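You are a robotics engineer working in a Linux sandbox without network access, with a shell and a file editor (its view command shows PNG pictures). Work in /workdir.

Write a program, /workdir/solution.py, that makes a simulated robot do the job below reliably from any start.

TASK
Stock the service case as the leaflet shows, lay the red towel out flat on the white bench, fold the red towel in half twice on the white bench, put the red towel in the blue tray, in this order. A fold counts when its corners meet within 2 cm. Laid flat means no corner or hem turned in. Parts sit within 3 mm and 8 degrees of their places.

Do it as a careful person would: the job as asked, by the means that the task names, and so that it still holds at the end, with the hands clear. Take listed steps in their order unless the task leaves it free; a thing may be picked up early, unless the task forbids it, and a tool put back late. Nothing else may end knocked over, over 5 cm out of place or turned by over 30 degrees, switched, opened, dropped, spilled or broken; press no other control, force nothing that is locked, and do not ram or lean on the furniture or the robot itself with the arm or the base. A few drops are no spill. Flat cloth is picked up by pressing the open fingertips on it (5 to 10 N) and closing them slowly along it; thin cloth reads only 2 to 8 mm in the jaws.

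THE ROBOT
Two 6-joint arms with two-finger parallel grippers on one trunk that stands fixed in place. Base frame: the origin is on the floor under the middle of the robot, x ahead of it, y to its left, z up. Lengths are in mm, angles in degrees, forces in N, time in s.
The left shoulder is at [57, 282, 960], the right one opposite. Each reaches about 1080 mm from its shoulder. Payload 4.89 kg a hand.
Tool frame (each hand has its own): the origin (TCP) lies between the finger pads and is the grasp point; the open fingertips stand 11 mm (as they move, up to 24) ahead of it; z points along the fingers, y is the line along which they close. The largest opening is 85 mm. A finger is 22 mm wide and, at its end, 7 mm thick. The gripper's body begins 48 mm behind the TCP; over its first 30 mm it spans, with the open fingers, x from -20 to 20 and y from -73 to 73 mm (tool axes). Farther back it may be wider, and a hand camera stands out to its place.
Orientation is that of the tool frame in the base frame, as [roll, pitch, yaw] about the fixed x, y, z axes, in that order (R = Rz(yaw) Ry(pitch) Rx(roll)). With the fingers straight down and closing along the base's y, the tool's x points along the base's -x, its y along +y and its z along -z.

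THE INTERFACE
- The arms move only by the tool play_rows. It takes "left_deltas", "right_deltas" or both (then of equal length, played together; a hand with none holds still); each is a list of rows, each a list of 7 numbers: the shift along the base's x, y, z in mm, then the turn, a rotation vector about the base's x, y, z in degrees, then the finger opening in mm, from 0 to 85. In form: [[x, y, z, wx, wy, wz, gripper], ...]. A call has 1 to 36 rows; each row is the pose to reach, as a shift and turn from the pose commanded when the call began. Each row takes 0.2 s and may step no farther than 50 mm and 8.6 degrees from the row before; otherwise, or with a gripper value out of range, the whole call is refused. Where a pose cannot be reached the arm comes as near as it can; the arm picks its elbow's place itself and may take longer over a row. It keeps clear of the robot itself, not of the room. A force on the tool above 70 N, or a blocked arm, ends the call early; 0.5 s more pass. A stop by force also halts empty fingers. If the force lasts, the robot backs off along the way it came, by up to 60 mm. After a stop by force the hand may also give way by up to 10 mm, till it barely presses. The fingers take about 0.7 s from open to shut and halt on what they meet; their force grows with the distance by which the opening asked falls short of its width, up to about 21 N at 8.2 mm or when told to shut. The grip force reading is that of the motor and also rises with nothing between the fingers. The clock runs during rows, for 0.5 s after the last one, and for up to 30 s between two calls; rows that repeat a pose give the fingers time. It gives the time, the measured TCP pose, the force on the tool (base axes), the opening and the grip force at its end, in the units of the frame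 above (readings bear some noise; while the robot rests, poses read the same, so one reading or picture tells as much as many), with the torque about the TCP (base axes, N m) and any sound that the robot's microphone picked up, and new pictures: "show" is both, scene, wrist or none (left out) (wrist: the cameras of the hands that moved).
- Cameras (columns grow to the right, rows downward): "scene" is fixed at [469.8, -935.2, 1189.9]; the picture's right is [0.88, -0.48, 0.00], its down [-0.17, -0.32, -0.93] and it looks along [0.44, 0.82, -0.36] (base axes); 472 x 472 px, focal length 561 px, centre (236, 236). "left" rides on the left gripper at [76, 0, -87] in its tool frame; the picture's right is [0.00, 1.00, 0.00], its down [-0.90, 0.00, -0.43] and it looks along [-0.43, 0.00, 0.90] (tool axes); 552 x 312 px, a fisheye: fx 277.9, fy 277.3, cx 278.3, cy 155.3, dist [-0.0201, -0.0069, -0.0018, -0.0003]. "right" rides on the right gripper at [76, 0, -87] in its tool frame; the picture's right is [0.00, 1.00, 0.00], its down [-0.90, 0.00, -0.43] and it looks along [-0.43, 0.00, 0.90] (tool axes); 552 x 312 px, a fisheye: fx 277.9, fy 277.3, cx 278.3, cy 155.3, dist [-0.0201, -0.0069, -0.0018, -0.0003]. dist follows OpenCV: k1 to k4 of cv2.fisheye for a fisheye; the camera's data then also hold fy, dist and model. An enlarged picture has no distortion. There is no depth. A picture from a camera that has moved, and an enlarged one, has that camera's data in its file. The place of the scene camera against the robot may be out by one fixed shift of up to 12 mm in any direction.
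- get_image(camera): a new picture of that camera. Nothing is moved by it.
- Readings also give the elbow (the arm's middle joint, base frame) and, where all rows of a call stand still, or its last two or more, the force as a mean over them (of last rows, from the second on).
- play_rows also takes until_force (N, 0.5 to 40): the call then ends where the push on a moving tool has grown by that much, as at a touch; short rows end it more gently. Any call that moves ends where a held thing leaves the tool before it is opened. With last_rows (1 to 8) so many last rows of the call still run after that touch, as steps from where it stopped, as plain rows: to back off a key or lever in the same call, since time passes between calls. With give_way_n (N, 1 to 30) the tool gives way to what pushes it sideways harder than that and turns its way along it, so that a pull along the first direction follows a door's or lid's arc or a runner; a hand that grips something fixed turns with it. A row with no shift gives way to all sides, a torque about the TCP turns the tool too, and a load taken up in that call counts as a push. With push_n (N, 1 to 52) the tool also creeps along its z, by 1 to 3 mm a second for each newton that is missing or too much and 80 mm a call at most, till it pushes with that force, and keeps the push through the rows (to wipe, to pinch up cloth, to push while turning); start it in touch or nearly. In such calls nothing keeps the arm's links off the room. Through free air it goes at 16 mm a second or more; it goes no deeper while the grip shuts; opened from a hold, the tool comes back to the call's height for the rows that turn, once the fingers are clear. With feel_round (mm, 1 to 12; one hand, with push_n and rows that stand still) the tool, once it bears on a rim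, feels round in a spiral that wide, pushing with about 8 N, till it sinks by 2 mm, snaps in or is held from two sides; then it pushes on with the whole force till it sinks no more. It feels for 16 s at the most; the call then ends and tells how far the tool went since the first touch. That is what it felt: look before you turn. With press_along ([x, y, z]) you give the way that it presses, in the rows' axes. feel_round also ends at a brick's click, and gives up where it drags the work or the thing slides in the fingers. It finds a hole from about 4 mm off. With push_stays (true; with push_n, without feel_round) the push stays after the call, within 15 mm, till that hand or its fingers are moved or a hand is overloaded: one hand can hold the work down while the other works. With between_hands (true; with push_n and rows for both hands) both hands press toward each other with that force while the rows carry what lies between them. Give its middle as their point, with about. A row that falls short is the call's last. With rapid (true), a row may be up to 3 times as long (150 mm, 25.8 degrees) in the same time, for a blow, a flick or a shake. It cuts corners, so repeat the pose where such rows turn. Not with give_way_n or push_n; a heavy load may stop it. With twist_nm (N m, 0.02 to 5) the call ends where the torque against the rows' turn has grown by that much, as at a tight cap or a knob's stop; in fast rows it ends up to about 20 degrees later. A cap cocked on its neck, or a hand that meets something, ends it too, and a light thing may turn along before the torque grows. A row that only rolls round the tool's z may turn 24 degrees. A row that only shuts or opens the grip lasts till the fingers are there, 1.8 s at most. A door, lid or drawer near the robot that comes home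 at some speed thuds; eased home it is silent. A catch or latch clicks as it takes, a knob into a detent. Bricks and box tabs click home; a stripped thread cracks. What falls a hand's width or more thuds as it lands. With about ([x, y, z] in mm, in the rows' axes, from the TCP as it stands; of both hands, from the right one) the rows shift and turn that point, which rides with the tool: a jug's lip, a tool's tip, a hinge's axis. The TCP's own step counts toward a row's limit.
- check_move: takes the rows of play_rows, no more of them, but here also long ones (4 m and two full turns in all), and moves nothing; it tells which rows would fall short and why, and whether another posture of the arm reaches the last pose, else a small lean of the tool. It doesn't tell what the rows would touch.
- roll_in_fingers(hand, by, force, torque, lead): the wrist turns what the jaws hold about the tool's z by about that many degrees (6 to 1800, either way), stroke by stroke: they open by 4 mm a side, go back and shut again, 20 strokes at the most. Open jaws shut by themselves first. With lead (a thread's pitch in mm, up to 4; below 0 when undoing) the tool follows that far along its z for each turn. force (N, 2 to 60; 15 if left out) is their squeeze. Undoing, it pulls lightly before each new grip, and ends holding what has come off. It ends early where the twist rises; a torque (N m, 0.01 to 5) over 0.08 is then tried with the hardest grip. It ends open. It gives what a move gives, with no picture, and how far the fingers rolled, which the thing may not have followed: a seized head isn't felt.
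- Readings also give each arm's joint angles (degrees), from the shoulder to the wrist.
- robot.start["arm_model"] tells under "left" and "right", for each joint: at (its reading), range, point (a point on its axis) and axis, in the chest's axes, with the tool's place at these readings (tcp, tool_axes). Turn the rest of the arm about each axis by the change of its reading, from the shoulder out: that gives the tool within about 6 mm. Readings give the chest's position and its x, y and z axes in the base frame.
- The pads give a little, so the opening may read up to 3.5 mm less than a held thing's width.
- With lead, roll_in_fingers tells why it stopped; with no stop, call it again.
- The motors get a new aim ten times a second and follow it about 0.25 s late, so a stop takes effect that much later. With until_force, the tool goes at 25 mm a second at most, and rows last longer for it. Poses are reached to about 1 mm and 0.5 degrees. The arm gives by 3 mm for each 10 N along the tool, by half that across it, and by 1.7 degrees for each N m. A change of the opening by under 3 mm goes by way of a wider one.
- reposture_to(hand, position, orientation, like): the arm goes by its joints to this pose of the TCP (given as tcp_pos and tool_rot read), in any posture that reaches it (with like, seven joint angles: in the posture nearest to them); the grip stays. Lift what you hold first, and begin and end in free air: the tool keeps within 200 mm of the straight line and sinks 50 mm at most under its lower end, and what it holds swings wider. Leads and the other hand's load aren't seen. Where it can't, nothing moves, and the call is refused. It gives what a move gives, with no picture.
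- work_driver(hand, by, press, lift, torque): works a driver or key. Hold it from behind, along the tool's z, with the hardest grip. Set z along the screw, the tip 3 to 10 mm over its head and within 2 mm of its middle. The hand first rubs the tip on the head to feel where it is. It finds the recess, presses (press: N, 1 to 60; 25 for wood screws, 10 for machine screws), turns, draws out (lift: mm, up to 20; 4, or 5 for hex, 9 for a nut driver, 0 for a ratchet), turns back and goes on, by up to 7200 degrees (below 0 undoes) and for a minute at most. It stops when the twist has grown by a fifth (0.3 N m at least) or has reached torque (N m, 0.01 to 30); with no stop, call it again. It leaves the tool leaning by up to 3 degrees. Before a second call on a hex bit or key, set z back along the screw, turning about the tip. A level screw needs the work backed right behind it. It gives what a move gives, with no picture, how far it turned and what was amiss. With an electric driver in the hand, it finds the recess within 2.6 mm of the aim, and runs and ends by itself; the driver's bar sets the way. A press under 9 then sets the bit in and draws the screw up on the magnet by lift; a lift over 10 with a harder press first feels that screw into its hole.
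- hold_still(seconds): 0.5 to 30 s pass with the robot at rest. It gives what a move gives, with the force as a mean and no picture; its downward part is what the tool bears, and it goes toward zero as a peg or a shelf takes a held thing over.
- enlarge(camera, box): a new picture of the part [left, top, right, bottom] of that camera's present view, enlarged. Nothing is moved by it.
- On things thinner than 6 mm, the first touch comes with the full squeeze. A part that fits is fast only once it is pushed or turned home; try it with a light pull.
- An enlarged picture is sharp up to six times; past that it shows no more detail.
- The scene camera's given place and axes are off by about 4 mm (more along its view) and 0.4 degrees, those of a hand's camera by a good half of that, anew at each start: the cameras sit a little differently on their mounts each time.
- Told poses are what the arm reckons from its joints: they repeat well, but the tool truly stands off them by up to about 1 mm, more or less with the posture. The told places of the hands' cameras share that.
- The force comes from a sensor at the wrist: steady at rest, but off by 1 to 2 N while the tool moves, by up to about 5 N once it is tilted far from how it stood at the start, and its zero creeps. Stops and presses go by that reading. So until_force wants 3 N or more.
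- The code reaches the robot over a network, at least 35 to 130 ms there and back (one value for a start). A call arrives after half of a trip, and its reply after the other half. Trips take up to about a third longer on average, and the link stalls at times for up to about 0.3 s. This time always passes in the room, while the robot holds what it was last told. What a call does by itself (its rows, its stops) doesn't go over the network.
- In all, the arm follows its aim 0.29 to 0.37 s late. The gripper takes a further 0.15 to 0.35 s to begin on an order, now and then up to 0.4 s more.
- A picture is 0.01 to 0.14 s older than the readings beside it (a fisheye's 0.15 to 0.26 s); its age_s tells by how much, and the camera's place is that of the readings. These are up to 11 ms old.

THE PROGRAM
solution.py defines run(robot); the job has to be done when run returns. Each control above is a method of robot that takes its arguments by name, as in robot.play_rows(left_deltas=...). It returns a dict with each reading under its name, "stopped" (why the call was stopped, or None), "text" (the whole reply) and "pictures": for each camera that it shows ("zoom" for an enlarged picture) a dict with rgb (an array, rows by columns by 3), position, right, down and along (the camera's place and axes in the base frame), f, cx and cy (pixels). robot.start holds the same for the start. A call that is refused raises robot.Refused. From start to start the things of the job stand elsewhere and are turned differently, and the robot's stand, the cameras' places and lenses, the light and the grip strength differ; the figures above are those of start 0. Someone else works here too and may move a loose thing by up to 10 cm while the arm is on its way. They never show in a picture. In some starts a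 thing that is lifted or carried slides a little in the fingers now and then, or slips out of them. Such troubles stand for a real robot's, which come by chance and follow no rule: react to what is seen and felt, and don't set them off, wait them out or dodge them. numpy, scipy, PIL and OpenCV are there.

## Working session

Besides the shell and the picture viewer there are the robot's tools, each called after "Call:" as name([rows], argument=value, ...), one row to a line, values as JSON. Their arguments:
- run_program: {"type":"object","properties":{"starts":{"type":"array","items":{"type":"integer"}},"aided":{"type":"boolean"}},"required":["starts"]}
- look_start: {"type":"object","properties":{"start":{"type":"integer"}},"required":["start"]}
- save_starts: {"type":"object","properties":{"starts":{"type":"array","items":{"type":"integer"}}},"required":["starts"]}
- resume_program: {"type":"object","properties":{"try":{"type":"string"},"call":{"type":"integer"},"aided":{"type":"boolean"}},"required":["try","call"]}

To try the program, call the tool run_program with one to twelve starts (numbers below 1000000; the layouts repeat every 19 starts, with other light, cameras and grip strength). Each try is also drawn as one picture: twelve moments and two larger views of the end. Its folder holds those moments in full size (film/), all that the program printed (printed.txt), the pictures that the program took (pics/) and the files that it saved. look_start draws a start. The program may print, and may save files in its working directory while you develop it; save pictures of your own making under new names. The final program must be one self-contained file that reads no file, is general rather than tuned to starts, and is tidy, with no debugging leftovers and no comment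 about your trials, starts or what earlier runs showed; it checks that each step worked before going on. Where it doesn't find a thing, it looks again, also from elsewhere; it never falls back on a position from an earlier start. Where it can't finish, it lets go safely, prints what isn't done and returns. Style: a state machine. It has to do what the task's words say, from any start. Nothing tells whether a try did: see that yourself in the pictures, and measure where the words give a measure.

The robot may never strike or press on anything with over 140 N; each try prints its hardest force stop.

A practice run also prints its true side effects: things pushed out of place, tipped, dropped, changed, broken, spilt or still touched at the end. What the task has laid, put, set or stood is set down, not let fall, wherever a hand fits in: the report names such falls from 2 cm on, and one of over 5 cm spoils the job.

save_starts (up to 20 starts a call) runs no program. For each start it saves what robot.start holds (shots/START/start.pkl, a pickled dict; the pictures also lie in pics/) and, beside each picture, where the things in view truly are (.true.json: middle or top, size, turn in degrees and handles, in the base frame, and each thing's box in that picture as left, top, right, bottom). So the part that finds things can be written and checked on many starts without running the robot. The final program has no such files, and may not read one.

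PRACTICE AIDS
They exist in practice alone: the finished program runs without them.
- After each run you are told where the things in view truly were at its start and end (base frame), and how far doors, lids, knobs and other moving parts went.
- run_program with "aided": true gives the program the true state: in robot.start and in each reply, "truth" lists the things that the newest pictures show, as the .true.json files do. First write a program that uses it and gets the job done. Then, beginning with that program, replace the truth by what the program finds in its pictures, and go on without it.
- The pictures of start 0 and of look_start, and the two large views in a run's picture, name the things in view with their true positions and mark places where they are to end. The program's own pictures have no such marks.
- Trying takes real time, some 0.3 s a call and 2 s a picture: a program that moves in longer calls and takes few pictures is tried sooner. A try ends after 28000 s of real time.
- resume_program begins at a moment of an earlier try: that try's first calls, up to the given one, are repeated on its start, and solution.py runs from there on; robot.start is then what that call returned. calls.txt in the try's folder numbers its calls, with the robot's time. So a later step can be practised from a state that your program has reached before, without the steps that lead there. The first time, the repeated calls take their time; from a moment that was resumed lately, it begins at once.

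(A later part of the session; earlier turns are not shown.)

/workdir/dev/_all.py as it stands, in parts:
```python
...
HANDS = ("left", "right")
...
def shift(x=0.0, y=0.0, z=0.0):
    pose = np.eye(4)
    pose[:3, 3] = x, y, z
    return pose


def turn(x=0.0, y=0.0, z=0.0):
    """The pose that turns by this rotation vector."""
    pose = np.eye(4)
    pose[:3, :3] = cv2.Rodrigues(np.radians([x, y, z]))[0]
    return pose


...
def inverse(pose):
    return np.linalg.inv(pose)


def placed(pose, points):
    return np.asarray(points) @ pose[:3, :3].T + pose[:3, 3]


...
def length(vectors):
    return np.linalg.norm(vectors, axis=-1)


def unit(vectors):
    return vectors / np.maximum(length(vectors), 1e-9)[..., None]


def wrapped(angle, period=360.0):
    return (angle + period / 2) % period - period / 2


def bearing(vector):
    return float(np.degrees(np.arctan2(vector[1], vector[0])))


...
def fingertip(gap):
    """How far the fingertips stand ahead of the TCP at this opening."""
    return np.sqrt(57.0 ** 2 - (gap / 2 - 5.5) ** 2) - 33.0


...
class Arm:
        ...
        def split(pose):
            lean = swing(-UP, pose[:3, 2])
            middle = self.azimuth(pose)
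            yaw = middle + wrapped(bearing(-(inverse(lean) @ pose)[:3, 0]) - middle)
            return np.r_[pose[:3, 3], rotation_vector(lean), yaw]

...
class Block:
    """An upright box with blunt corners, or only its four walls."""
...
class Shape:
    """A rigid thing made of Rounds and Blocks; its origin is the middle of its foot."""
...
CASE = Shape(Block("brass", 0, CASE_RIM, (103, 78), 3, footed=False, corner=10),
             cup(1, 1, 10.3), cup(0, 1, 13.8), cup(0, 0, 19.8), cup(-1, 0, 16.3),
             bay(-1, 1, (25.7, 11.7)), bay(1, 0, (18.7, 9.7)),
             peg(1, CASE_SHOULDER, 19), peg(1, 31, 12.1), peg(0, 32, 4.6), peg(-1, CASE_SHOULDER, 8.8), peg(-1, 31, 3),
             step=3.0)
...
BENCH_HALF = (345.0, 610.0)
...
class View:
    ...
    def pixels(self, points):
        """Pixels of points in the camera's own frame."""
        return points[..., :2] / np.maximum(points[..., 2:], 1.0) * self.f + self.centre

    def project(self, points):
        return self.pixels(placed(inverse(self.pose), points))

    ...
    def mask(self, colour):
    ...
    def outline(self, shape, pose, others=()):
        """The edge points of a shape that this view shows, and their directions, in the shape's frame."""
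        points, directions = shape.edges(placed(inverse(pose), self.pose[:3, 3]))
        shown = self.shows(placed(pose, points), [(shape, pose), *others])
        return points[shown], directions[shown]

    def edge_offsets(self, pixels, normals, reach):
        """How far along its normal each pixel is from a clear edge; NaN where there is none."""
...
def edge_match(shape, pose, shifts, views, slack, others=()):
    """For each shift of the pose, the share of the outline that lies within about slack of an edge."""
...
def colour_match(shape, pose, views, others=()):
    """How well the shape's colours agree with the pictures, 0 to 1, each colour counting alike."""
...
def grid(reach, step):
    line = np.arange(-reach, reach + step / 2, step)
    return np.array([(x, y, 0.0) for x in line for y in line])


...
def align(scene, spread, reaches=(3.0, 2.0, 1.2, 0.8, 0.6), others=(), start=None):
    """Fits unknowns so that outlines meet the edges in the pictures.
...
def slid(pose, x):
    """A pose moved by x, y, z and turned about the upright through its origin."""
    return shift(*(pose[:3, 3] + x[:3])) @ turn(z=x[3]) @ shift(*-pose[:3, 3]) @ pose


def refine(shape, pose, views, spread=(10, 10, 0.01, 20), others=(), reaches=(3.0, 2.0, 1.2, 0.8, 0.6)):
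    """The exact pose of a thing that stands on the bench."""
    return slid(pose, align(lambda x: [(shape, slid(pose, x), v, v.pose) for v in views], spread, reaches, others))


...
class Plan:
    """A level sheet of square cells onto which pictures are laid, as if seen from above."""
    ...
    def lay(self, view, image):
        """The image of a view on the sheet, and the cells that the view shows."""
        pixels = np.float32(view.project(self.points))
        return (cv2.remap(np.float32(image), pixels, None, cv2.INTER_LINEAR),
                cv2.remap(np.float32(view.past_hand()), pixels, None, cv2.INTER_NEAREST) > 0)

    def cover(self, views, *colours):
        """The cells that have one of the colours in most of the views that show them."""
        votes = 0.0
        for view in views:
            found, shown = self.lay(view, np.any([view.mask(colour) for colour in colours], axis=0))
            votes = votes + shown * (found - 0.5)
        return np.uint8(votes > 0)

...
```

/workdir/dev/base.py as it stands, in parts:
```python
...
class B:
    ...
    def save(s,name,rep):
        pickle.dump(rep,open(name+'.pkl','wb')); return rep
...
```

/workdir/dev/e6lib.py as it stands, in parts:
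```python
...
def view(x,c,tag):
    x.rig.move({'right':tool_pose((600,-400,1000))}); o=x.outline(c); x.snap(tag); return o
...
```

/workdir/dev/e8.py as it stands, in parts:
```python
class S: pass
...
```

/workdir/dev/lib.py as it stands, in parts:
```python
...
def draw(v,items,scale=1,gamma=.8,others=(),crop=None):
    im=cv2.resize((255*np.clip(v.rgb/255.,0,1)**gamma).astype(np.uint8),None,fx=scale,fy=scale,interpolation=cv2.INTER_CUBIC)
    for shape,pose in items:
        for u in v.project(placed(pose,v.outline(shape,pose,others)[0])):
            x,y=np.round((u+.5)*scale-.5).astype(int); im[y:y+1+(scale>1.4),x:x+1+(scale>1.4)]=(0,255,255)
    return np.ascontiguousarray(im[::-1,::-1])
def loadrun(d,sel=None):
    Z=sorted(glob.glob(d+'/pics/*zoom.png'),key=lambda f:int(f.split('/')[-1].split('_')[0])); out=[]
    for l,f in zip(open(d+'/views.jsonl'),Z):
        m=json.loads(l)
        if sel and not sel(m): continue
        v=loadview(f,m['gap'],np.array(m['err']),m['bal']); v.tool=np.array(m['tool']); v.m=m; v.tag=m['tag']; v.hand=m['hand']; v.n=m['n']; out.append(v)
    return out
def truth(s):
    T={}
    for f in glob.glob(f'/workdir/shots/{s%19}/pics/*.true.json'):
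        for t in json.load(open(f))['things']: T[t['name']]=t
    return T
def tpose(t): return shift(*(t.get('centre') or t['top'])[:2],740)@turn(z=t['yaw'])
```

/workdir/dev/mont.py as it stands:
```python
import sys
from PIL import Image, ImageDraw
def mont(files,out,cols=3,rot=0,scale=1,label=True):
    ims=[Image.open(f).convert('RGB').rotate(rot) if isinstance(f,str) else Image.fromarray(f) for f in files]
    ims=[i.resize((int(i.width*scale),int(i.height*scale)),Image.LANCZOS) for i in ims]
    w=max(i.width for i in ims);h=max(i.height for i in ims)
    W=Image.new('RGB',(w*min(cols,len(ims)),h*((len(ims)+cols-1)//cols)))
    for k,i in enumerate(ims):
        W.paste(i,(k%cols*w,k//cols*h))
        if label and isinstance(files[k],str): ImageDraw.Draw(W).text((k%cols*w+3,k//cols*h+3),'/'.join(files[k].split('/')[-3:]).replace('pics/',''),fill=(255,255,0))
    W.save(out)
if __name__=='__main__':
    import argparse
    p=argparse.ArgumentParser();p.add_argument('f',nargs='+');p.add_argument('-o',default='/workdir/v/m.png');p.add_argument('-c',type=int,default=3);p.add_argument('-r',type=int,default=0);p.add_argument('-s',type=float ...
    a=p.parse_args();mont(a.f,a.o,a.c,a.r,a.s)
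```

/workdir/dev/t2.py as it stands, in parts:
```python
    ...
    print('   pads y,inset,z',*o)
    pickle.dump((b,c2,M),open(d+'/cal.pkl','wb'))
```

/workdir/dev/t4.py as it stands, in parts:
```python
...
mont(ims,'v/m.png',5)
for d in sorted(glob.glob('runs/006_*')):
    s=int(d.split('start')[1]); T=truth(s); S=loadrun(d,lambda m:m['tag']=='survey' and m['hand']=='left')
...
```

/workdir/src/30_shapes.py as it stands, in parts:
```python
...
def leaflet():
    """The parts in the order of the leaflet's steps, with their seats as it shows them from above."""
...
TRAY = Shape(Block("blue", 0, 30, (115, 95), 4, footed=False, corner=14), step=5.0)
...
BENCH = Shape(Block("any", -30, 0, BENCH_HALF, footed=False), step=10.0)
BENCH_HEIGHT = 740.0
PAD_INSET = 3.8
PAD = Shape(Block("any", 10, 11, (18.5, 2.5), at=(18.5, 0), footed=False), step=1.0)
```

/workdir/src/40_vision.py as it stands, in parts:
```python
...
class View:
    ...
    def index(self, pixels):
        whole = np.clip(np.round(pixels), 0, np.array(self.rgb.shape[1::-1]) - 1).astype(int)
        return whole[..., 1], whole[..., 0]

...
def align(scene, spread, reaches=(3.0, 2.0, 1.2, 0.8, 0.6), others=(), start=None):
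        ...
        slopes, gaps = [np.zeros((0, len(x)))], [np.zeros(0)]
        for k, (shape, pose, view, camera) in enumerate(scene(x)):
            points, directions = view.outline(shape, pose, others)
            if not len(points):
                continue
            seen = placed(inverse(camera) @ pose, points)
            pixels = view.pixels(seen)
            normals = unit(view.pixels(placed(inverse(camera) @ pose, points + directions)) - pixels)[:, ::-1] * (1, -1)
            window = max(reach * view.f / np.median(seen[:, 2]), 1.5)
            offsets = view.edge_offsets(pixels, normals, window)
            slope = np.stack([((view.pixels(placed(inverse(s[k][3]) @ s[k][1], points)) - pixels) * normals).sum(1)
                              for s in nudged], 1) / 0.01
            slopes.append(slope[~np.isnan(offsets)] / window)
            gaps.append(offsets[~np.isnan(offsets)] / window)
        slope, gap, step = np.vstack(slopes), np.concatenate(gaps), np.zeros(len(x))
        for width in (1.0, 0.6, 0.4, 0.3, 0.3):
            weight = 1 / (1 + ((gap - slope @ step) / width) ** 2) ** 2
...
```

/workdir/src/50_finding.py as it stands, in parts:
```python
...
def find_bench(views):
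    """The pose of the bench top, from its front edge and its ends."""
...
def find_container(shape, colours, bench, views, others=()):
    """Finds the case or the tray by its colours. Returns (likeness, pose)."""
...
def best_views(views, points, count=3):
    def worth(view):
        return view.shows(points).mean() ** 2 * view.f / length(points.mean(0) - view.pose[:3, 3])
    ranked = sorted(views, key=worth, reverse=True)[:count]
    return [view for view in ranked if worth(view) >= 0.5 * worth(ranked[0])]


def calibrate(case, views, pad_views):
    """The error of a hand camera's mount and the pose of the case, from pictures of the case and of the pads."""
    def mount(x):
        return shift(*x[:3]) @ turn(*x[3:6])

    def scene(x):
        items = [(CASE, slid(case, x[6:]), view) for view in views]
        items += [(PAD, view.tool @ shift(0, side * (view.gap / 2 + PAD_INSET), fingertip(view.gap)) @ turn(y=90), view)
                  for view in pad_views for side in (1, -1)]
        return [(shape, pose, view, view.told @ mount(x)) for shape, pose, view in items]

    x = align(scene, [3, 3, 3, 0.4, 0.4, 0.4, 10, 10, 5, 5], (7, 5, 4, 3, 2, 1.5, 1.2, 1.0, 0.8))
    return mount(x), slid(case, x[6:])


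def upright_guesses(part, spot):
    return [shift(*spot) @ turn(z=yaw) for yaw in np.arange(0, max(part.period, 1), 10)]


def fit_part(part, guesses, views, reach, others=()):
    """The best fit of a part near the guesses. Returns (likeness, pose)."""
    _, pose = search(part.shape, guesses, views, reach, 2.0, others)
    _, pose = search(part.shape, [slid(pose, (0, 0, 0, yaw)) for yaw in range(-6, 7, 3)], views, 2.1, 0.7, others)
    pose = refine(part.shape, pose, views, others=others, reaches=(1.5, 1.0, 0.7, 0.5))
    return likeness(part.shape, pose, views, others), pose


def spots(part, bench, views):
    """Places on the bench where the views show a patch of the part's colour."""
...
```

View /workdir/v/m.png

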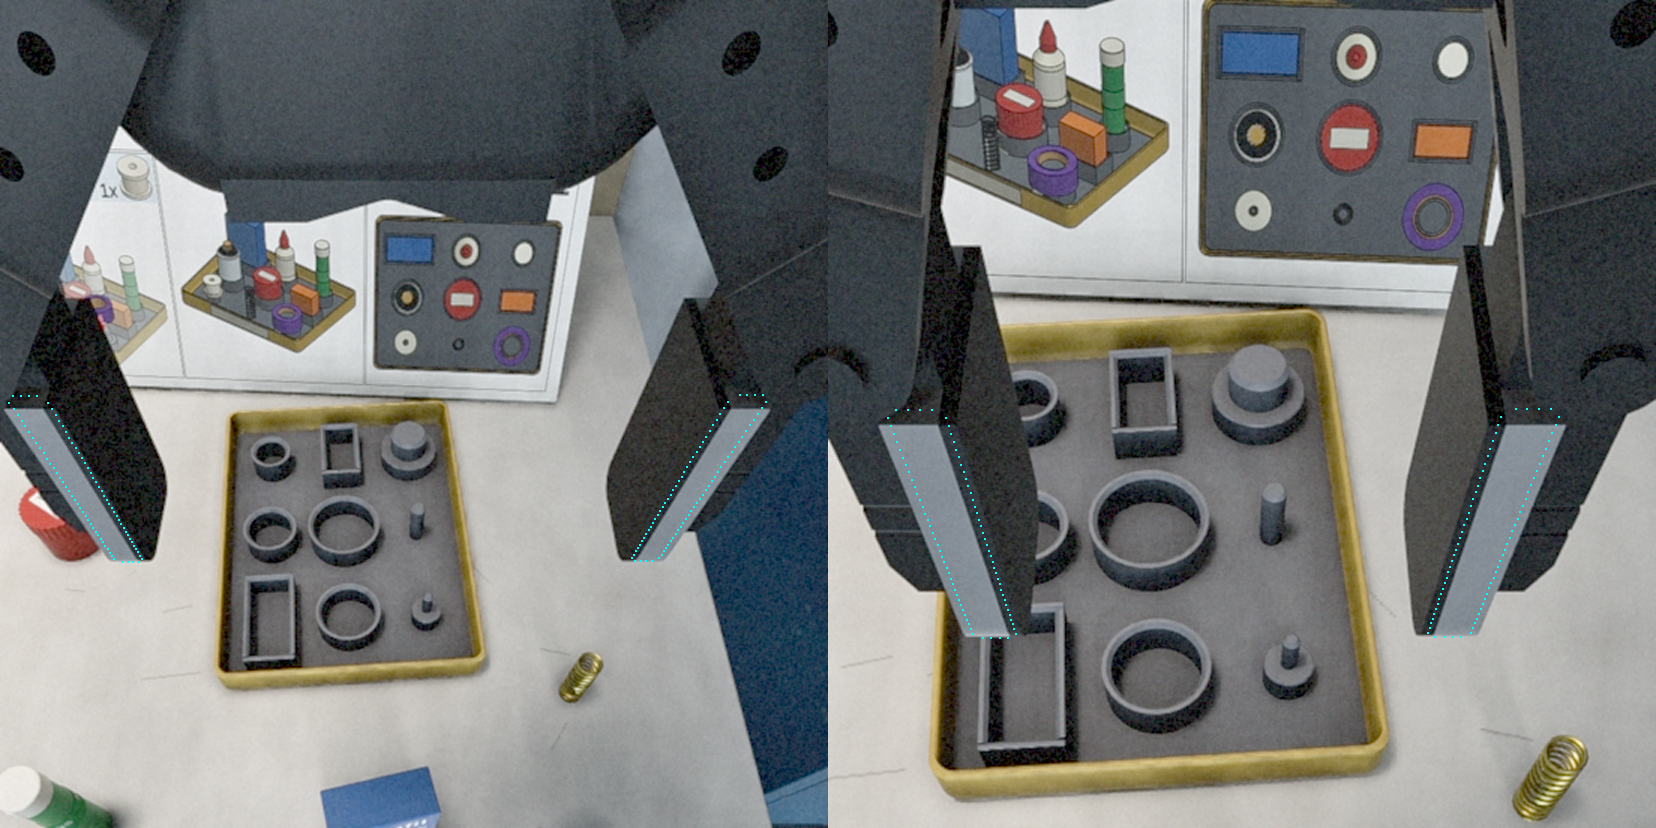

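```bash
cd /workdir && cat > dev/t5.py <<'EOF'
from lib import *
from scipy.optimize import least_squares
def pads(gap,L=35.5,yi=1.2,yo=7.4,dz=0):
    return Shape(*(Block('any',10,11,(L/2,(yo-yi)/2),at=(L/2-fingertip(gap)-dz,s*(gap/2+(yi+yo)/2)),footed=False,corner=1) for s in(1,-1)),step=.7)
def mount(x): return shift(*x[:3])@turn(*x[3:6])
D=[]
for d in sorted(glob.glob('runs/006_*')):
    b,c,M=pickle.load(open(d+'/cal.pkl','rb')); V=loadrun(d,lambda m:m['tag'] in('pads','calib') and m['hand']=='right')
    P=[v for v in V if v.tag=='pads']; C=[v for v in V if v.tag=='calib']; obs=[]
    for v in P:
        sh=pads(v.gap); T=v.tool@turn(y=90); S=np.vstack([grid(6,.75)+(0,0,z) for z in range(-7,8)])@v.told[:3,:3].T
        m=edge_match(sh,T,S,[v],.7); x0=np.r_[-S[m.argmax()]@v.told[:3,:3],0,0,0]
        x=align(lambda x:[(sh,T,v,v.told@mount(x))],[30,30,30,.01,.01,.3],(1.2,.8,.6),start=x0); v.pose=v.told@mount(x)
        p,dr=v.outline(sh,T); u=v.project(placed(T,p)); n=unit(v.project(placed(T,p+dr))-u)[:,::-1]*(1,-1); o=v.edge_offsets(u,n,.9*v.f/110); k=~np.isnan(o)
        obs.append(('pad',v,p[k],(u+n*o[:,None])[k],n[k])); print(d[-2:],round(m.max(),2),x)
    for v in C:
        v.pose=v.told@M; c1=refine(CASE,c,[v],(5,5,5,5),reaches=(1.5,1,.8)); p,dr=v.outline(CASE,c1); u=v.project(placed(c1,p)); n=unit(v.project(placed(c1,p+dr))-u)[:,::-1]*(1,-1); o=v.edge_offsets(u,n,2); k=~np.isnan(o)
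        obs.append(('case',v,p[k],(u+n*o[:,None])[k],n[k]))
    for v in V: v.rgb=v.smooth=v.edge_maps=None
    c[2,3]=740; D.append((c,obs))
def res(X):
    g=X[:5]; R=[]
    for (c,obs),x in zip(D,X[5:].reshape(-1,10)):
        R.append(x[3:6]/.3*3); R.append(x[8:9]/.7*3)
        for kind,v,p,u,n in obs:
            if kind=='pad':
                q=p.copy(); a=(p[:,0]+fingertip(v.gap))/35.5; w=(abs(p[:,1])-v.gap/2-1.2)/6.2
                q[:,0]+=g[0]*(1-a)+g[1]*a+g[4]*(v.gap-85)/40; q[:,1]+=np.sign(p[:,1])*(g[2]*(1-w)+g[3]*w); W=placed(v.tool@turn(y=90),q); s=110/v.f/.1
            else: W=placed(slid(c,x[6:]),p); s=300/v.f/.6
            R.append(((v.pixels(placed(inverse(v.told@mount(x)),W))-u)*n).sum(1)*s)
    return np.concatenate(R)
r=least_squares(res,np.zeros(75),loss='soft_l1'); print(r.x[:5],np.median(abs(r.fun))); print(r.x[5:].reshape(-1,10))
EOF
time python3 dev/t5.py
```

```text
10 0.83 [ 2.79 -3.19 -0.57  0.    0.    0.03]
10 0.87 [ 2.95 -3.59 -1.65  0.    0.    0.02]
10 0.75 [ 2.26 -3.65  0.66  0.   -0.   -0.  ]
11 0.77 [-0.54 -0.47 -3.07  0.    0.    0.07]
11 0.8 [-1.93 -1.23 -3.02 -0.    0.    0.03]
11 0.75 [-1.72 -1.09 -4.89 -0.   -0.   -0.04]
12 0.71 [-1.75 -1.25  3.41  0.   -0.   -0.1 ]
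12 0.81 [-0.61 -2.07  4.73  0.   -0.   -0.01]
12 0.77 [-1.68 -3.18 -6.55  0.   -0.   -0.02]
18 0.8 [-0.34 -1.61  2.24  0.   -0.    0.09]
18 0.76 [-0.61 -1.87  0.78  0.   -0.   -0.09]
18 0.75 [-0.05 -1.9   3.48  0.   -0.   -0.04]
19 0.88 [-0.16  0.44  1.98  0.   -0.   -0.06]
19 0.77 [-0.81  0.66  2.61  0.   -0.   -0.11]
19 0.76 [-0.8   0.01  3.37  0.   -0.   -0.03]
t5 0.81 [ 0.39 -0.25  2.92  0.   -0.   -0.02]
t5 0.81 [-0.37 -0.25  3.4   0.    0.   -0.02]
t5 0.76 [ 0.39 -1.1  -0.24  0.    0.    0.01]
t8 0.75 [ 1.95 -1.43  2.21 -0.    0.    0.09]
t8 0.75 [ 0.85 -1.88  2.92 -0.   -0.   -0.03]
t8 0.73 [ 0.9  -1.93  1.62 -0.   -0.   -0.03]
[ 2.41  1.1   0.21 -0.65 -0.23] 0.7229485518805375
[[ 2.46 -1.85 -0.81  0.26  0.02 -0.23 -0.41  0.12 -0.59  0.01]
 [-2.42 -0.51 -3.7  -0.45  0.47 -0.45 -0.21  0.05 -0.82  0.58]
 [-1.54 -0.58  2.8   0.08  0.24 -0.02 -0.02 -0.    0.06 -0.01]
 [ 0.37 -0.11  1.75  0.24 -0.44 -0.04  0.31  0.01 -0.15  0.02]
 [-1.64  1.32  1.88 -0.04  0.55 -0.51 -0.59  0.2  -0.44  0.68]
 [ 0.21  1.18  2.9   0.34  0.05 -0.09 -0.07 -0.03 -0.29  0.18]
 [ 1.61 -1.82  1.89 -0.62 -0.22 -0.14  0.32 -0.03  0.33  0.09]]
real	0m12.415s
user	0m15.447s
sys	0m0.364s
```

```bash
cd /workdir && cat > dev/t6.py <<'EOF'
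from lib import *
rows=[]
for d in sorted(glob.glob('runs/006_*'))[:6]:
    r=[]
    for v in loadrun(d,lambda m:m['tag']=='pads' and m['gap']>30 and m['hand']=='right'):
        for s in(-1,1):
            y,z=np.meshgrid(s*(v.gap/2+4)+np.arange(-9,9,1/6),fingertip(v.gap)+np.arange(-43,8,1/6))
            u=np.float32(v.project(placed(v.tool,np.dstack([11+0*y,y,z])))); im=cv2.remap(v.rgb,u,None,cv2.INTER_CUBIC); im[:,:2]=(255,0,0); r.append(im)
    rows.append(np.hstack(r))
im=np.vstack([np.hstack(rows[:3]),np.hstack(rows[3:])]); Image.fromarray(np.uint8(255*np.clip(im/255,0,1)**.55)).save('v/m.png')
EOF
python3 dev/t6.py
```

```text
(no output)
```

View /workdir/v/m.png

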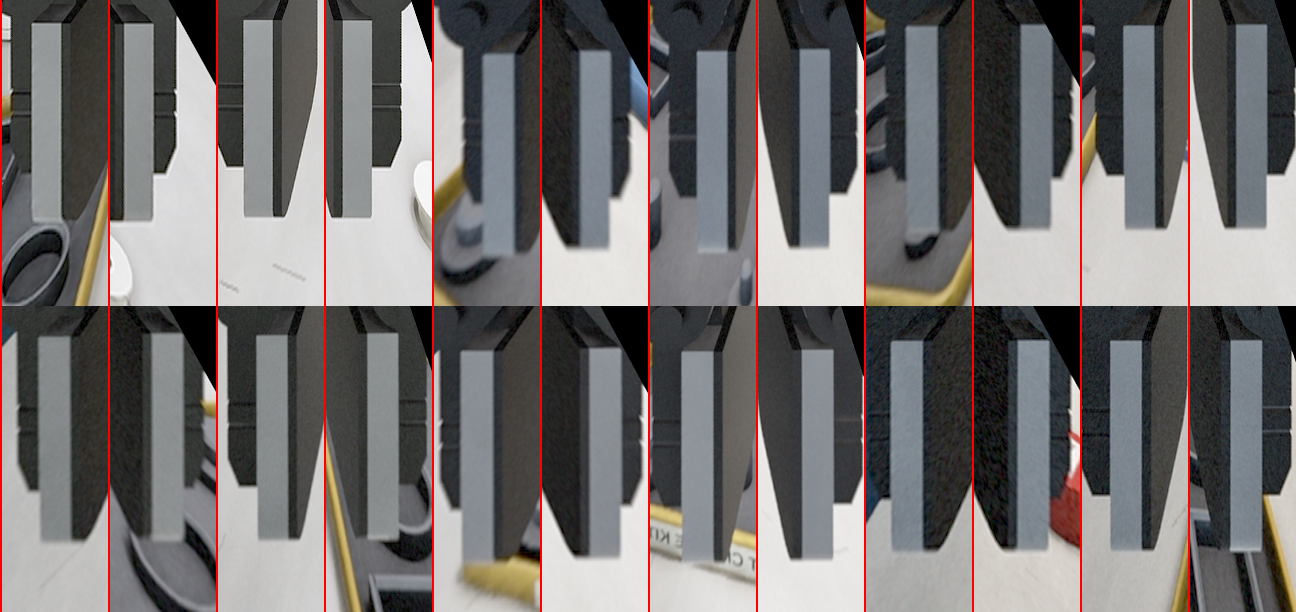

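```bash
cd /workdir && sed -i 's/L=35.5,yi=1.2,yo=7.4,dz=0/L=34.3,yi=1.5,yo=6.6,dz=-2.4/; s/a=(p\[:,0\]+fingertip(v.gap))\/35.5; w=(abs(p\[:,1\])-v.gap\/2-1.2)\/6.2/a=(p[:,0]+fingertip(v.gap)-2.4)\/34.3; w=(abs(p[:,1])-v.gap\/2-1.5)\/5.1/' dev/t5.py && python3 dev/t5.py
```

```text
10 0.92 [ 2.7  -2.19  0.03  0.   -0.   -0.01]
10 0.97 [ 2.88 -2.36  0.33  0.   -0.    0.02]
10 0.92 [ 2.77 -2.32  1.02  0.   -0.    0.  ]
11 0.9 [-1.12  0.12 -3.39  0.    0.   -0.04]
11 0.88 [-1.22  0.26 -3.29  0.    0.   -0.06]
11 0.88 [-1.22  0.16 -4.34  0.    0.   -0.02]
12 0.88 [-1.15 -0.84  3.32  0.   -0.   -0.02]
12 0.84 [-1.18 -0.9   3.75  0.   -0.   -0.05]
12 0.81 [-1.16 -1.02  2.75  0.   -0.   -0.05]
18 0.87 [-0.49 -0.44  2.13  0.   -0.   -0.05]
18 0.92 [-0.55 -0.62  2.34  0.   -0.   -0.06]
18 0.93 [-0.56 -0.65  4.05  0.   -0.   -0.04]
19 0.96 [-0.22  1.32  2.46  0.   -0.   -0.08]
19 0.92 [-0.22  1.16  2.97  0.   -0.   -0.03]
19 0.89 [-0.26  1.27  3.68  0.   -0.   -0.03]
t5 0.88 [ 0.36  0.65  3.45  0.    0.   -0.02]
t5 0.83 [0.4  0.55 4.29 0.   0.   0.03]
t5 0.79 [0.37 0.64 4.85 0.   0.   0.02]
t8 0.95 [ 1.37 -0.76  1.67 -0.   -0.    0.06]
t8 0.97 [ 1.4  -0.72  1.97 -0.   -0.   -0.01]
t8 0.98 [ 1.41 -0.66  2.1  -0.   -0.   -0.03]
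[ 0.02 -0.5   0.12  0.13 -0.16] 0.6904328248674101
[[ 3.26 -1.87 -0.36  0.29 -0.2   0.13 -0.34  0.1  -1.   -0.4 ]
 [-1.9  -0.65 -3.72 -0.48  0.32 -0.21 -0.21  0.06 -0.81  0.29]
 [-1.57 -0.72  2.81  0.06  0.24  0.   -0.02  0.    0.03 -0.03]
 [ 0.07 -0.15  1.53  0.22 -0.36 -0.16  0.27  0.    0.04  0.16]
 [-0.96  1.22  1.97 -0.05  0.35 -0.18 -0.57  0.21 -0.55  0.3 ]
 [ 0.36  1.23  2.83  0.34  0.   -0.02 -0.08 -0.02 -0.21  0.1 ]
 [ 2.25 -1.96  1.94 -0.65 -0.4   0.17  0.33 -0.01  0.26 -0.26]]
```

```bash
cd /workdir && python3 - <<'EOF'
p='src/30_shapes.py'; s=open(p).read()
a=s.index('PAD_INSET')
s=s[:a]+'''

def pad_sides(gap):
    """The bright side faces of the two finger pads, in the tool frame turned by 90 degrees about its y."""
    return Shape(*(Block("any", 10, 11, (16.9, 2.55), at=(19.35 - fingertip(gap), side * (gap / 2 + 4.18)),
                         footed=False, corner=1) for side in (1, -1)), step=0.8)


'''
open(p,'w').write(s)
p='src/50_finding.py'; s=open(p).read()
a=s.index('def calibrate('); b=s.index('def upright_guesses')
s=s[:a]+'''def calibrate(bench, edge_views, pad_views):
    """The error of a hand camera's mount and of the bench's x, from pictures of its front edge and of the pads."""
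    def mount(x):
        return shift(*x[:3]) @ turn(*x[3:6])

    def scene(x, views):
        return [(pads, view.tool @ turn(y=90), view, view.told @ mount(x)) for view in pad_views] + [
            (BENCH, shift(x=x[6]) @ bench, view, view.told @ mount(x)) for view in views]

    pads = pad_sides(pad_views[0].gap)
    errors = np.vstack([grid(8, 0.8) + (0, 0, z) for z in range(-10, 11, 2)])
    match = sum(edge_match(pads, view.tool @ turn(y=90), -errors @ view.told[:3, :3].T, [view], 0.7) for view in pad_views)
    x = np.r_[errors[match.argmax()], 0, 0, 0, 0]
    x = align(lambda x: scene(x, []), [9, 9, 9, 0.01, 0.01, 0.3, 1], (1.2, 0.8, 0.6), start=x)
    x = align(lambda x: scene(x, edge_views), [9, 9, 9, 0.3, 0.3, 0.3, 20], (12, 6, 3, 1.5, 1, 0.7), start=x)
    return mount(x), x[6]


'''+s[b:]
open(p,'w').write(s)
p='src/40_vision.py'; s=open(p).read()
s=s.replace("window = max(reach * view.f","window = max(min(reach, 1.2 * shape.step) * view.f")
open(p,'w').write(s)
EOF
cat > dev/t2.py <<'EOF'
from lib import *
import time
def load(d):
    V=loadrun(d); S=[v for v in V if v.tag=='survey']; b=find_bench(S)
    for h in HANDS:
        M,_=calibrate(b,[],[v for v in V if v.tag=='pads' and v.hand==h and v.gap>80])
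        for v in V:
            if v.hand==h: v.pose=v.told@M
    return V,S,b
if __name__=='__main__':
  for d in sorted(glob.glob('runs/006_*')):
    s=int(d.split('start')[1]); T=truth(s); V,S,b=load(d); t1=time.time()
    mc,c=find_container(CASE,('dark','brass'),b,S); mt,t=find_container(TRAY,('blue',),b,S)
    def err(P,n): return np.r_[(P-tpose(T[n]))[:2,3],wrapped(bearing(P[:3,0])-T[n]['yaw'],180)].round(1)
    print(s,'case',round(mc,2),err(c,'service case'),'tray',round(mt,2),err(t,'blue tray'))
    t=tpose(T['blue tray'])
    for p,cv in zip(leaflet(),[v for v in V if v.tag=='close']):
        t1=time.time(); R=[]
        for sp in spots(p,b,S):
            vs=best_views(S,sp+p.shape.points[::10]); R.append(fit_part(p,upright_guesses(p,sp),vs,16))
        good=[r for r in R if length(err(r[1],p.name)[:2])<6]; bad=[r for r in R if length(err(r[1],p.name)[:2])>=6]
        g=max(good,key=lambda r:r[0],default=(0,np.eye(4))); w=max(bad,key=lambda r:r[0],default=(0,np.eye(4))); cl=fit_part(p,upright_guesses(p,tpose(T[p.name])[:3,3]+3*np.r_[1,1,0]),[cv],10)
        print('  %-16s %2d good %.2f %s bad %.2f %s | close %.2f %s %.1fs'%(p.name,len(R),g[0],err(g[1],p.name)[:2+(p.period>0)],w[0],np.int_(w[1][:2,3]),cl[0],err(cl[1],p.name)[:2+(p.period>0)],time.time()-t1))
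EOF
python3 dev/t2.py
```

```text
10 case 0.85 [-1.3  0.2  0.3] tray 0.7 [0.3 1.6 0.1]
  swab tube         5 good 0.67 [-0.5 -0.2] bad 0.02 [1085 -408] | close 0.74 [-0.8  0.1] 0.5s
  rod oil bottle   21 good 0.67 [-0.1 -0.1] bad 0.14 [1050 -396] | close 0.81 [-0.4 -0.1] 2.0s
  belt carton      17 good 0.43 [ 0.5 -0.9  0.2] bad 0.16 [1086  138] | close 0.37 [ 0.8 -0.5  0.3] 2.3s
  fuse carton      21 good 0.64 [-0.3 -0.6 -0.1] bad 0.09 [ 658 -477] | close 0.89 [-0.7 -0.7  0.4] 3.2s
  grease pot       23 good 0.48 [ 0.4 -0.2 -0.2] bad 0.08 [1073 -271] | close 0.56 [-0.   0.1 -0.3] 6.1s
  spare feed motor 51 good 0.71 [-0.4 -0.3] bad 0.17 [1068 -437] | close 0.78 [-0.7  0. ] 4.4s
  small tape roll  11 good 0.70 [-0.   0.1] bad 0.14 [1097 -404] | close 0.97 [-0.2  0.2] 0.9s
  idler spring     50 good 0.43 [-0.6 -0.4] bad 0.09 [1098 -423] | close 0.71 [-0.2 -1. ] 1.6s
  flanged idler    216 good 0.80 [-0.2 -0.6] bad 0.42 [ 747 -243] | close 0.92 [-0.9 -0.5] 16.8s
11 case 0.82 [-1.3  0.3 -0.4] tray 0.68 [-1.6 -1.1 -0.3]
  swab tube         5 good 0.55 [-0.7  0. ] bad 0.02 [1143 -436] | close 0.73 [-0.3  0.4] 0.4s
  rod oil bottle   18 good 0.54 [-0.8  0.1] bad 0.13 [1098 -488] | close 0.77 [-0.6  0.1] 1.7s
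  belt carton      13 good 0.39 [-1.7  0.7  0.3] bad 0.10 [896 156] | close 0.73 [-1.   0.1 -0.1] 2.1s
  fuse carton      17 good 0.56 [-2.   0.5 -0. ] bad 0.12 [ 652 -522] | close 0.60 [-0.3  0.2  1.4] 2.4s
  grease pot       20 good 0.50 [-0.9 -0.3 -0.1] bad 0.06 [1150 -401] | close 0.59 [-1.4 -0.2 -0.4] 4.8s
  spare feed motor 28 good 0.59 [-0.5  0.5] bad 0.11 [1119 -317] | close 0.78 [-0.9  0.7] 2.4s
  small tape roll  11 good 0.64 [-1.4  0.4] bad 0.12 [1104 -540] | close 0.94 [-0.8  0.3] 0.9s
  idler spring     25 good 0.29 [-0.3 -0.7] bad 0.07 [ 942 -231] | close 0.59 [-1.5 -0.8] 0.8s
  flanged idler    204 good 0.60 [-2.   0.1] bad 0.35 [ 860 -646] | close 0.89 [-1.1 -0.1] 16.5s
12 case 0.8 [ 0.2  1.3 -0.2] tray 0.66 [-1.1  2.7 -0.3]
  swab tube         6 good 0.59 [0.4 0.5] bad 0.04 [1146 -511] | close 0.72 [ 0.6 -0.1] 0.6s
  rod oil bottle   13 good 0.57 [1.  0.6] bad 0.12 [1097 -434] | close 0.77 [1.3 0.5] 1.3s
  belt carton      13 good 0.41 [0.7 0.2 0.6] bad 0.11 [ 917 -303] | close 0.57 [ 0.3 -0.3  1.8] 2.0s
  fuse carton      17 good 0.62 [0.6 1.2 0.6] bad 0.11 [ 657 -519] | close 0.69 [1.1 0.7 0.3] 2.3s
  grease pot       19 good 0.61 [ 0.7  0.4 -0.4] bad 0.07 [745 186] | close 0.64 [ 1.6  0.2 -0.2] 4.8s
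  spare feed motor 31 good 0.68 [1.1 0.9] bad 0.16 [ 652 -514] | close 0.79 [0.2 0.4] 2.4s
  small tape roll  11 good 0.64 [0.9 1. ] bad 0.15 [1152 -447] | close 0.93 [0.6 0.1] 0.9s
  idler spring     32 good 0.35 [0.4 0.3] bad 0.08 [ 879 -387] | close 0.57 [0.8 0.1] 0.9s
  flanged idler    171 good 0.71 [0.7 0.5] bad 0.42 [ 810 -531] | close 0.93 [ 0.6 -0.4] 13.1s
18 case 0.8 [-1.1 -0.3  0.2] tray 0.62 [-1.5 -1.4 -0.3]
  swab tube         5 good 0.53 [0.2 0.5] bad 0.04 [1102 -295] | close 0.73 [0.2 0.2] 0.5s
  rod oil bottle   18 good 0.52 [ 0.8 -0.5] bad 0.15 [1081  -94] | close 0.77 [ 0.7 -0.3] 1.7s
  belt carton      17 good 0.37 [ 0.5  0.7 -1.3] bad 0.13 [ 856 -268] | close 0.38 [-0.3  0.  -0.2] 2.7s
  fuse carton      18 good 0.52 [ 0.2  0.9 -0.3] bad 0.08 [ 658 -373] | close 0.78 [ 1.   0.4 -0.2] 2.8s
  grease pot       21 good 0.63 [ 0.4 -0.2 -0.2] bad 0.07 [841 423] | close 0.66 [ 0.5 -0.2 -0.4] 6.1s
  spare feed motor 61 good 0.61 [0.5 0.6] bad 0.15 [1083 -126] | close 0.79 [-0.2  0.3] 5.1s
  small tape roll  13 good 0.65 [0.3 0.5] bad 0.11 [1278 -165] | close 0.95 [ 0.4 -0.6] 1.1s
  idler spring     68 good 0.27 [-1.6 -1.1] bad 0.05 [1124 -124] | close 0.60 [-0.1  0.6] 2.4s
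  flanged idler    235 good 0.64 [0.2 0.2] bad 0.35 [ 962 -305] | close 0.91 [-0.1 -0.1] 18.9s
19 case 0.79 [-0.9  0.5 -0.5] tray 0.29 [26.4 15.5 89.7]
  swab tube         5 good 0.53 [-1.   0.3] bad 0.04 [1160 -255] | close 0.74 [0.2 0.1] 0.5s
  rod oil bottle   22 good 0.62 [-0.4 -0.1] bad 0.14 [1106 -374] | close 0.79 [-0.   0.5] 2.0s
  belt carton      13 good 0.28 [-0.7 -0.1 -0. ] bad 0.08 [788 -38] | close 0.74 [ 0.2 -0.5  0.5] 2.2s
  fuse carton      15 good 0.50 [-1.8  0.3  1.2] bad 0.08 [ 655 -372] | close 0.85 [-0.8  0.8 -0.1] 2.2s
  grease pot       24 good 0.57 [-0.5 -0.2  0.4] bad 0.08 [ 717 -465] | close 0.68 [0.8 0.1 0.1] 6.7s
  spare feed motor 35 good 0.61 [-0.9  0.1] bad 0.11 [1126 -199] | close 0.86 [-0.3  0.4] 3.2s
  small tape roll  10 good 0.54 [-1.4  0.9] bad 0.13 [1113 -421] | close 0.95 [-0.7  0.2] 0.9s
  idler spring     36 good 0.32 [-0.8  0.4] bad 0.09 [ 814 -373] | close 0.58 [-0.4 -0.2] 1.3s
  flanged idler    201 good 0.55 [-1.   0.3] bad 0.42 [ 720 -458] | close 0.89 [-0.6  0.1] 17.6s
5 case 0.83 [-0.2 -0.9 -0.2] tray 0.67 [-1.6 -3.2  0.3]
  swab tube         7 good 0.38 [ 0.9 -1.1] bad 0.07 [ 740 -110] | close 0.72 [-0.2 -0.6] 0.7s
  rod oil bottle   20 good 0.48 [ 0.5 -1.4] bad 0.12 [1094  -34] | close 0.70 [ 0.3 -0.8] 2.0s
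  belt carton       9 good 0.37 [ 0.9 -1.7 -0.1] bad 0.04 [ 733 -211] | close 0.64 [ 1.  -0.9  0.4] 1.7s
  fuse carton      23 good 0.44 [ 0.1 -1.7  0.7] bad 0.11 [ 659 -270] | close 0.45 [ 0.5 -0.8  0.1] 3.6s
  grease pot       30 good 0.48 [ 1.3 -1.6  0.6] bad 0.09 [815 416] | close 0.62 [ 1.8 -1.   0.2] 8.8s
  spare feed motor 42 good 0.64 [-0.5  0.1] bad 0.15 [1111 -123] | close 0.78 [-0.9  0.2] 3.9s
  small tape roll  15 good 0.69 [ 0.8 -1.5] bad 0.12 [1296  -75] | close 0.97 [ 0.6 -1.2] 1.3s
  idler spring     45 good 0.36 [ 0.7 -2. ] bad 0.12 [ 922 -154] | close 0.53 [ 1.3 -2.2] 1.6s
  flanged idler    186 good 0.62 [ 0.3 -1.3] bad 0.35 [763 -10] | close 0.93 [ 0.1 -0.8] 15.7s
8 case 0.82 [-2.   0.8  0.2] tray 0.67 [-0.1  0.8 -0.1]
  swab tube         4 good 0.58 [-2.3  0.4] bad 0.04 [1143 -322] | close 0.77 [-0.9  0. ] 0.4s
  rod oil bottle   17 good 0.65 [-0.9 -0.2] bad 0.09 [1099 -264] | close 0.79 [0.5 0.4] 1.5s
  belt carton      21 good 0.30 [-2.1  1.4 -0.9] bad 0.10 [842  10] | close 0.74 [-0.5 -0.9  0.1] 3.5s
  fuse carton      22 good 0.46 [-1.9  0.5  0. ] bad 0.08 [ 655 -374] | close 0.90 [-0.5  0.5 -0.1] 3.1s
  grease pot       18 good 0.54 [-1.2  0.2  0.7] bad 0.11 [812 467] | close 0.64 [-0.3  0.1  0.3] 4.7s
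  spare feed motor 31 good 0.55 [-1.9  0.7] bad 0.19 [ 614 -472] | close 0.78 [-0.4 -0.2] 2.6s
  small tape roll  14 good 0.58 [-2.2  0.4] bad 0.12 [1297 -190] | close 0.96 [-1.  -0.6] 1.1s
  idler spring     38 good 0.26 [-1.2 -0.6] bad 0.09 [ 869 -336] | close 0.62 [-1.4  1.3] 1.2s
  flanged idler    211 good 0.62 [-1.8  0. ] bad 0.42 [ 660 -467] | close 0.91 [-0.6  0.3] 16.5s
```

```bash
cd /workdir && cat > dev/t7.py <<'EOF'
from t2 import *
ims=[]
V,S,b=load('runs/006_start19'); T=truth(19); t=tpose(T['blue tray'])
for v in best_views(S,placed(t,TRAY.points[::20]))[:2]:
    ims.append(draw(v,[(TRAY,t)],1))
ims.append(np.dstack([np.uint8(v.mask('blue'))[::-1,::-1]*255]*3))
for s in (10,18,5):
    V,S,b=load(f'runs/006_start{s}'); T=truth(s); k=2+(s==5); p=leaflet()[k]; v=[v for v in V if v.tag=='close'][k]
    m,P=fit_part(p,[tpose(T[p.name])],[v],4); print(m,colour_match(p.shape,P,[v])); ims.append(draw(v,[(p.shape,P)]))
ims=[np.pad(i,((0,552-i.shape[0]),(0,552-i.shape[1]),(0,0))) for i in ims]
Image.fromarray(np.vstack([np.hstack(ims[:3]),np.hstack(ims[3:])])).save('v/m.png')
EOF
python3 dev/t7.py
```

```text
0.36882440350411916 0.44874715261959
0.3808884368435197 0.4305239179954442
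0.4461800032744083 0.5
```

View /workdir/v/m.png

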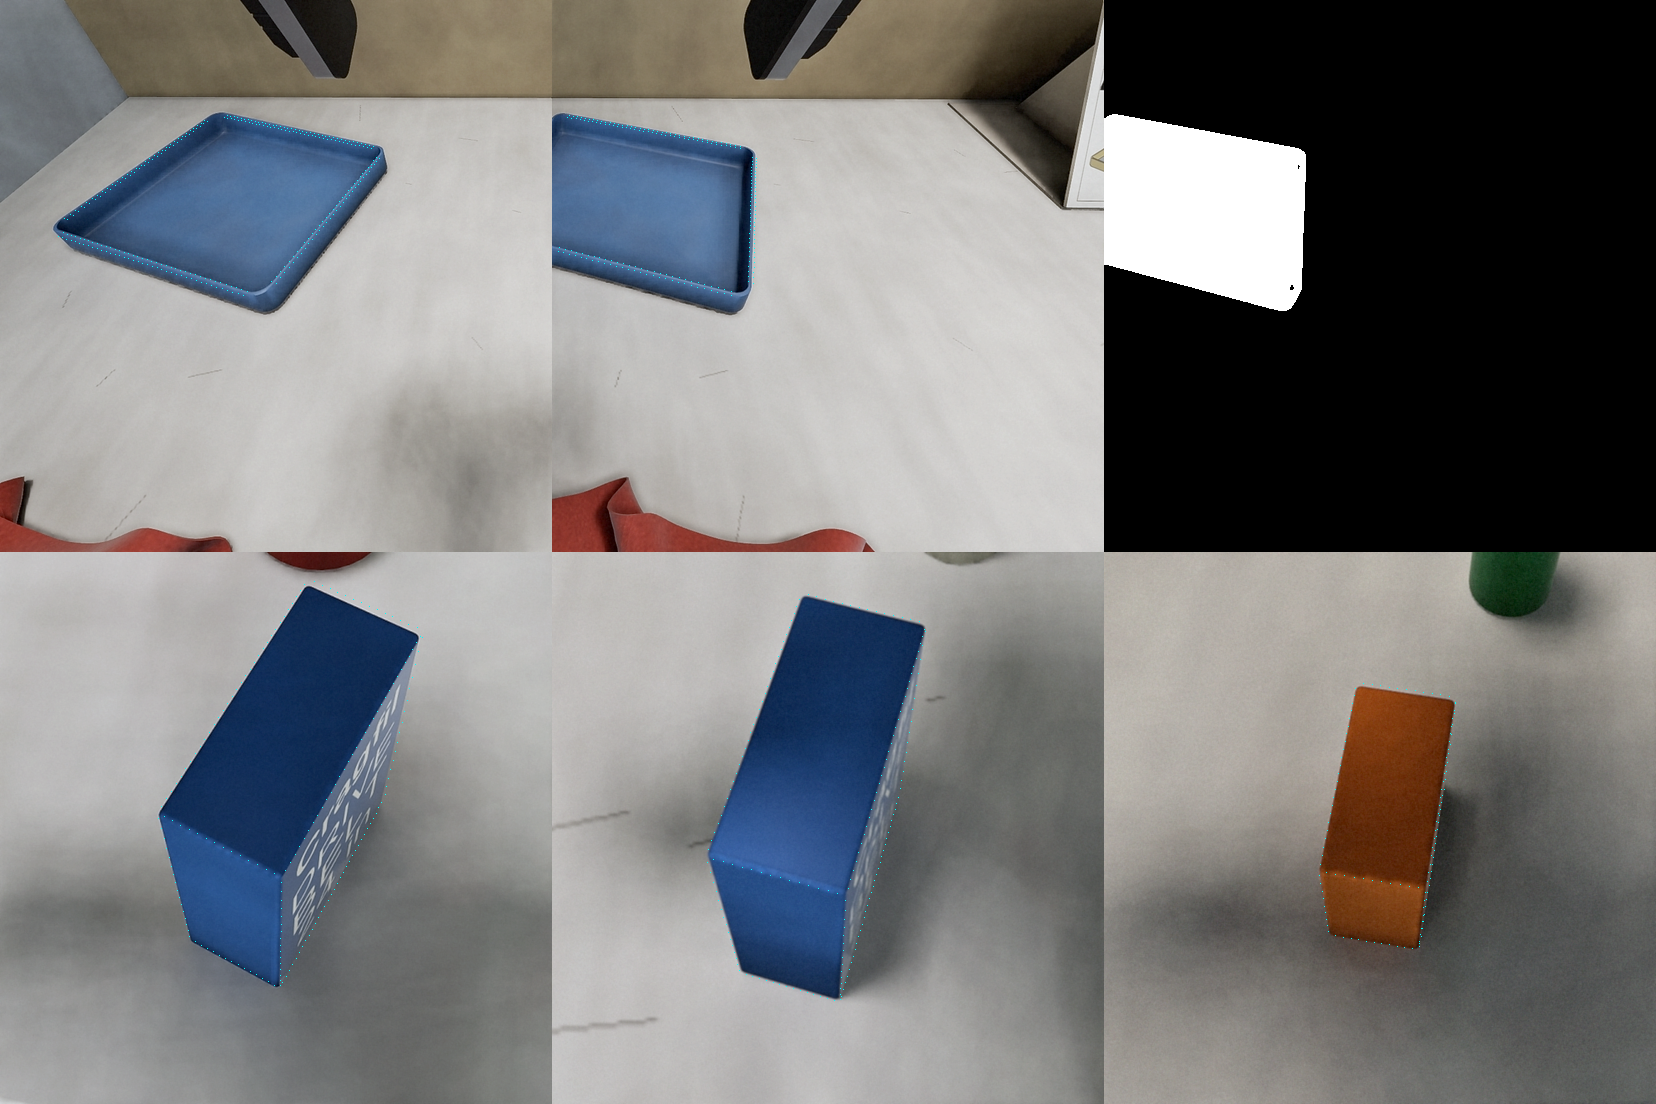

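```bash
cd /workdir && cat > dev/t7.py <<'EOF'
from t2 import *
V,S,b=load('runs/006_start19')
plan = Plan(b[:3, 3], BENCH_HALF, b[2, 3] + 21, 3.0)
ims=[plan.cover(S,'blue')*255,plan.cover(S,'dark','brass')*255,np.uint8(np.clip(sum(plan.lay(v,v.mask('blue'))[1] for v in S)*25,0,255))]
Image.fromarray(np.hstack(ims)).save('v/m.png')
EOF
python3 dev/t7.py
```

```text
(no output)
```

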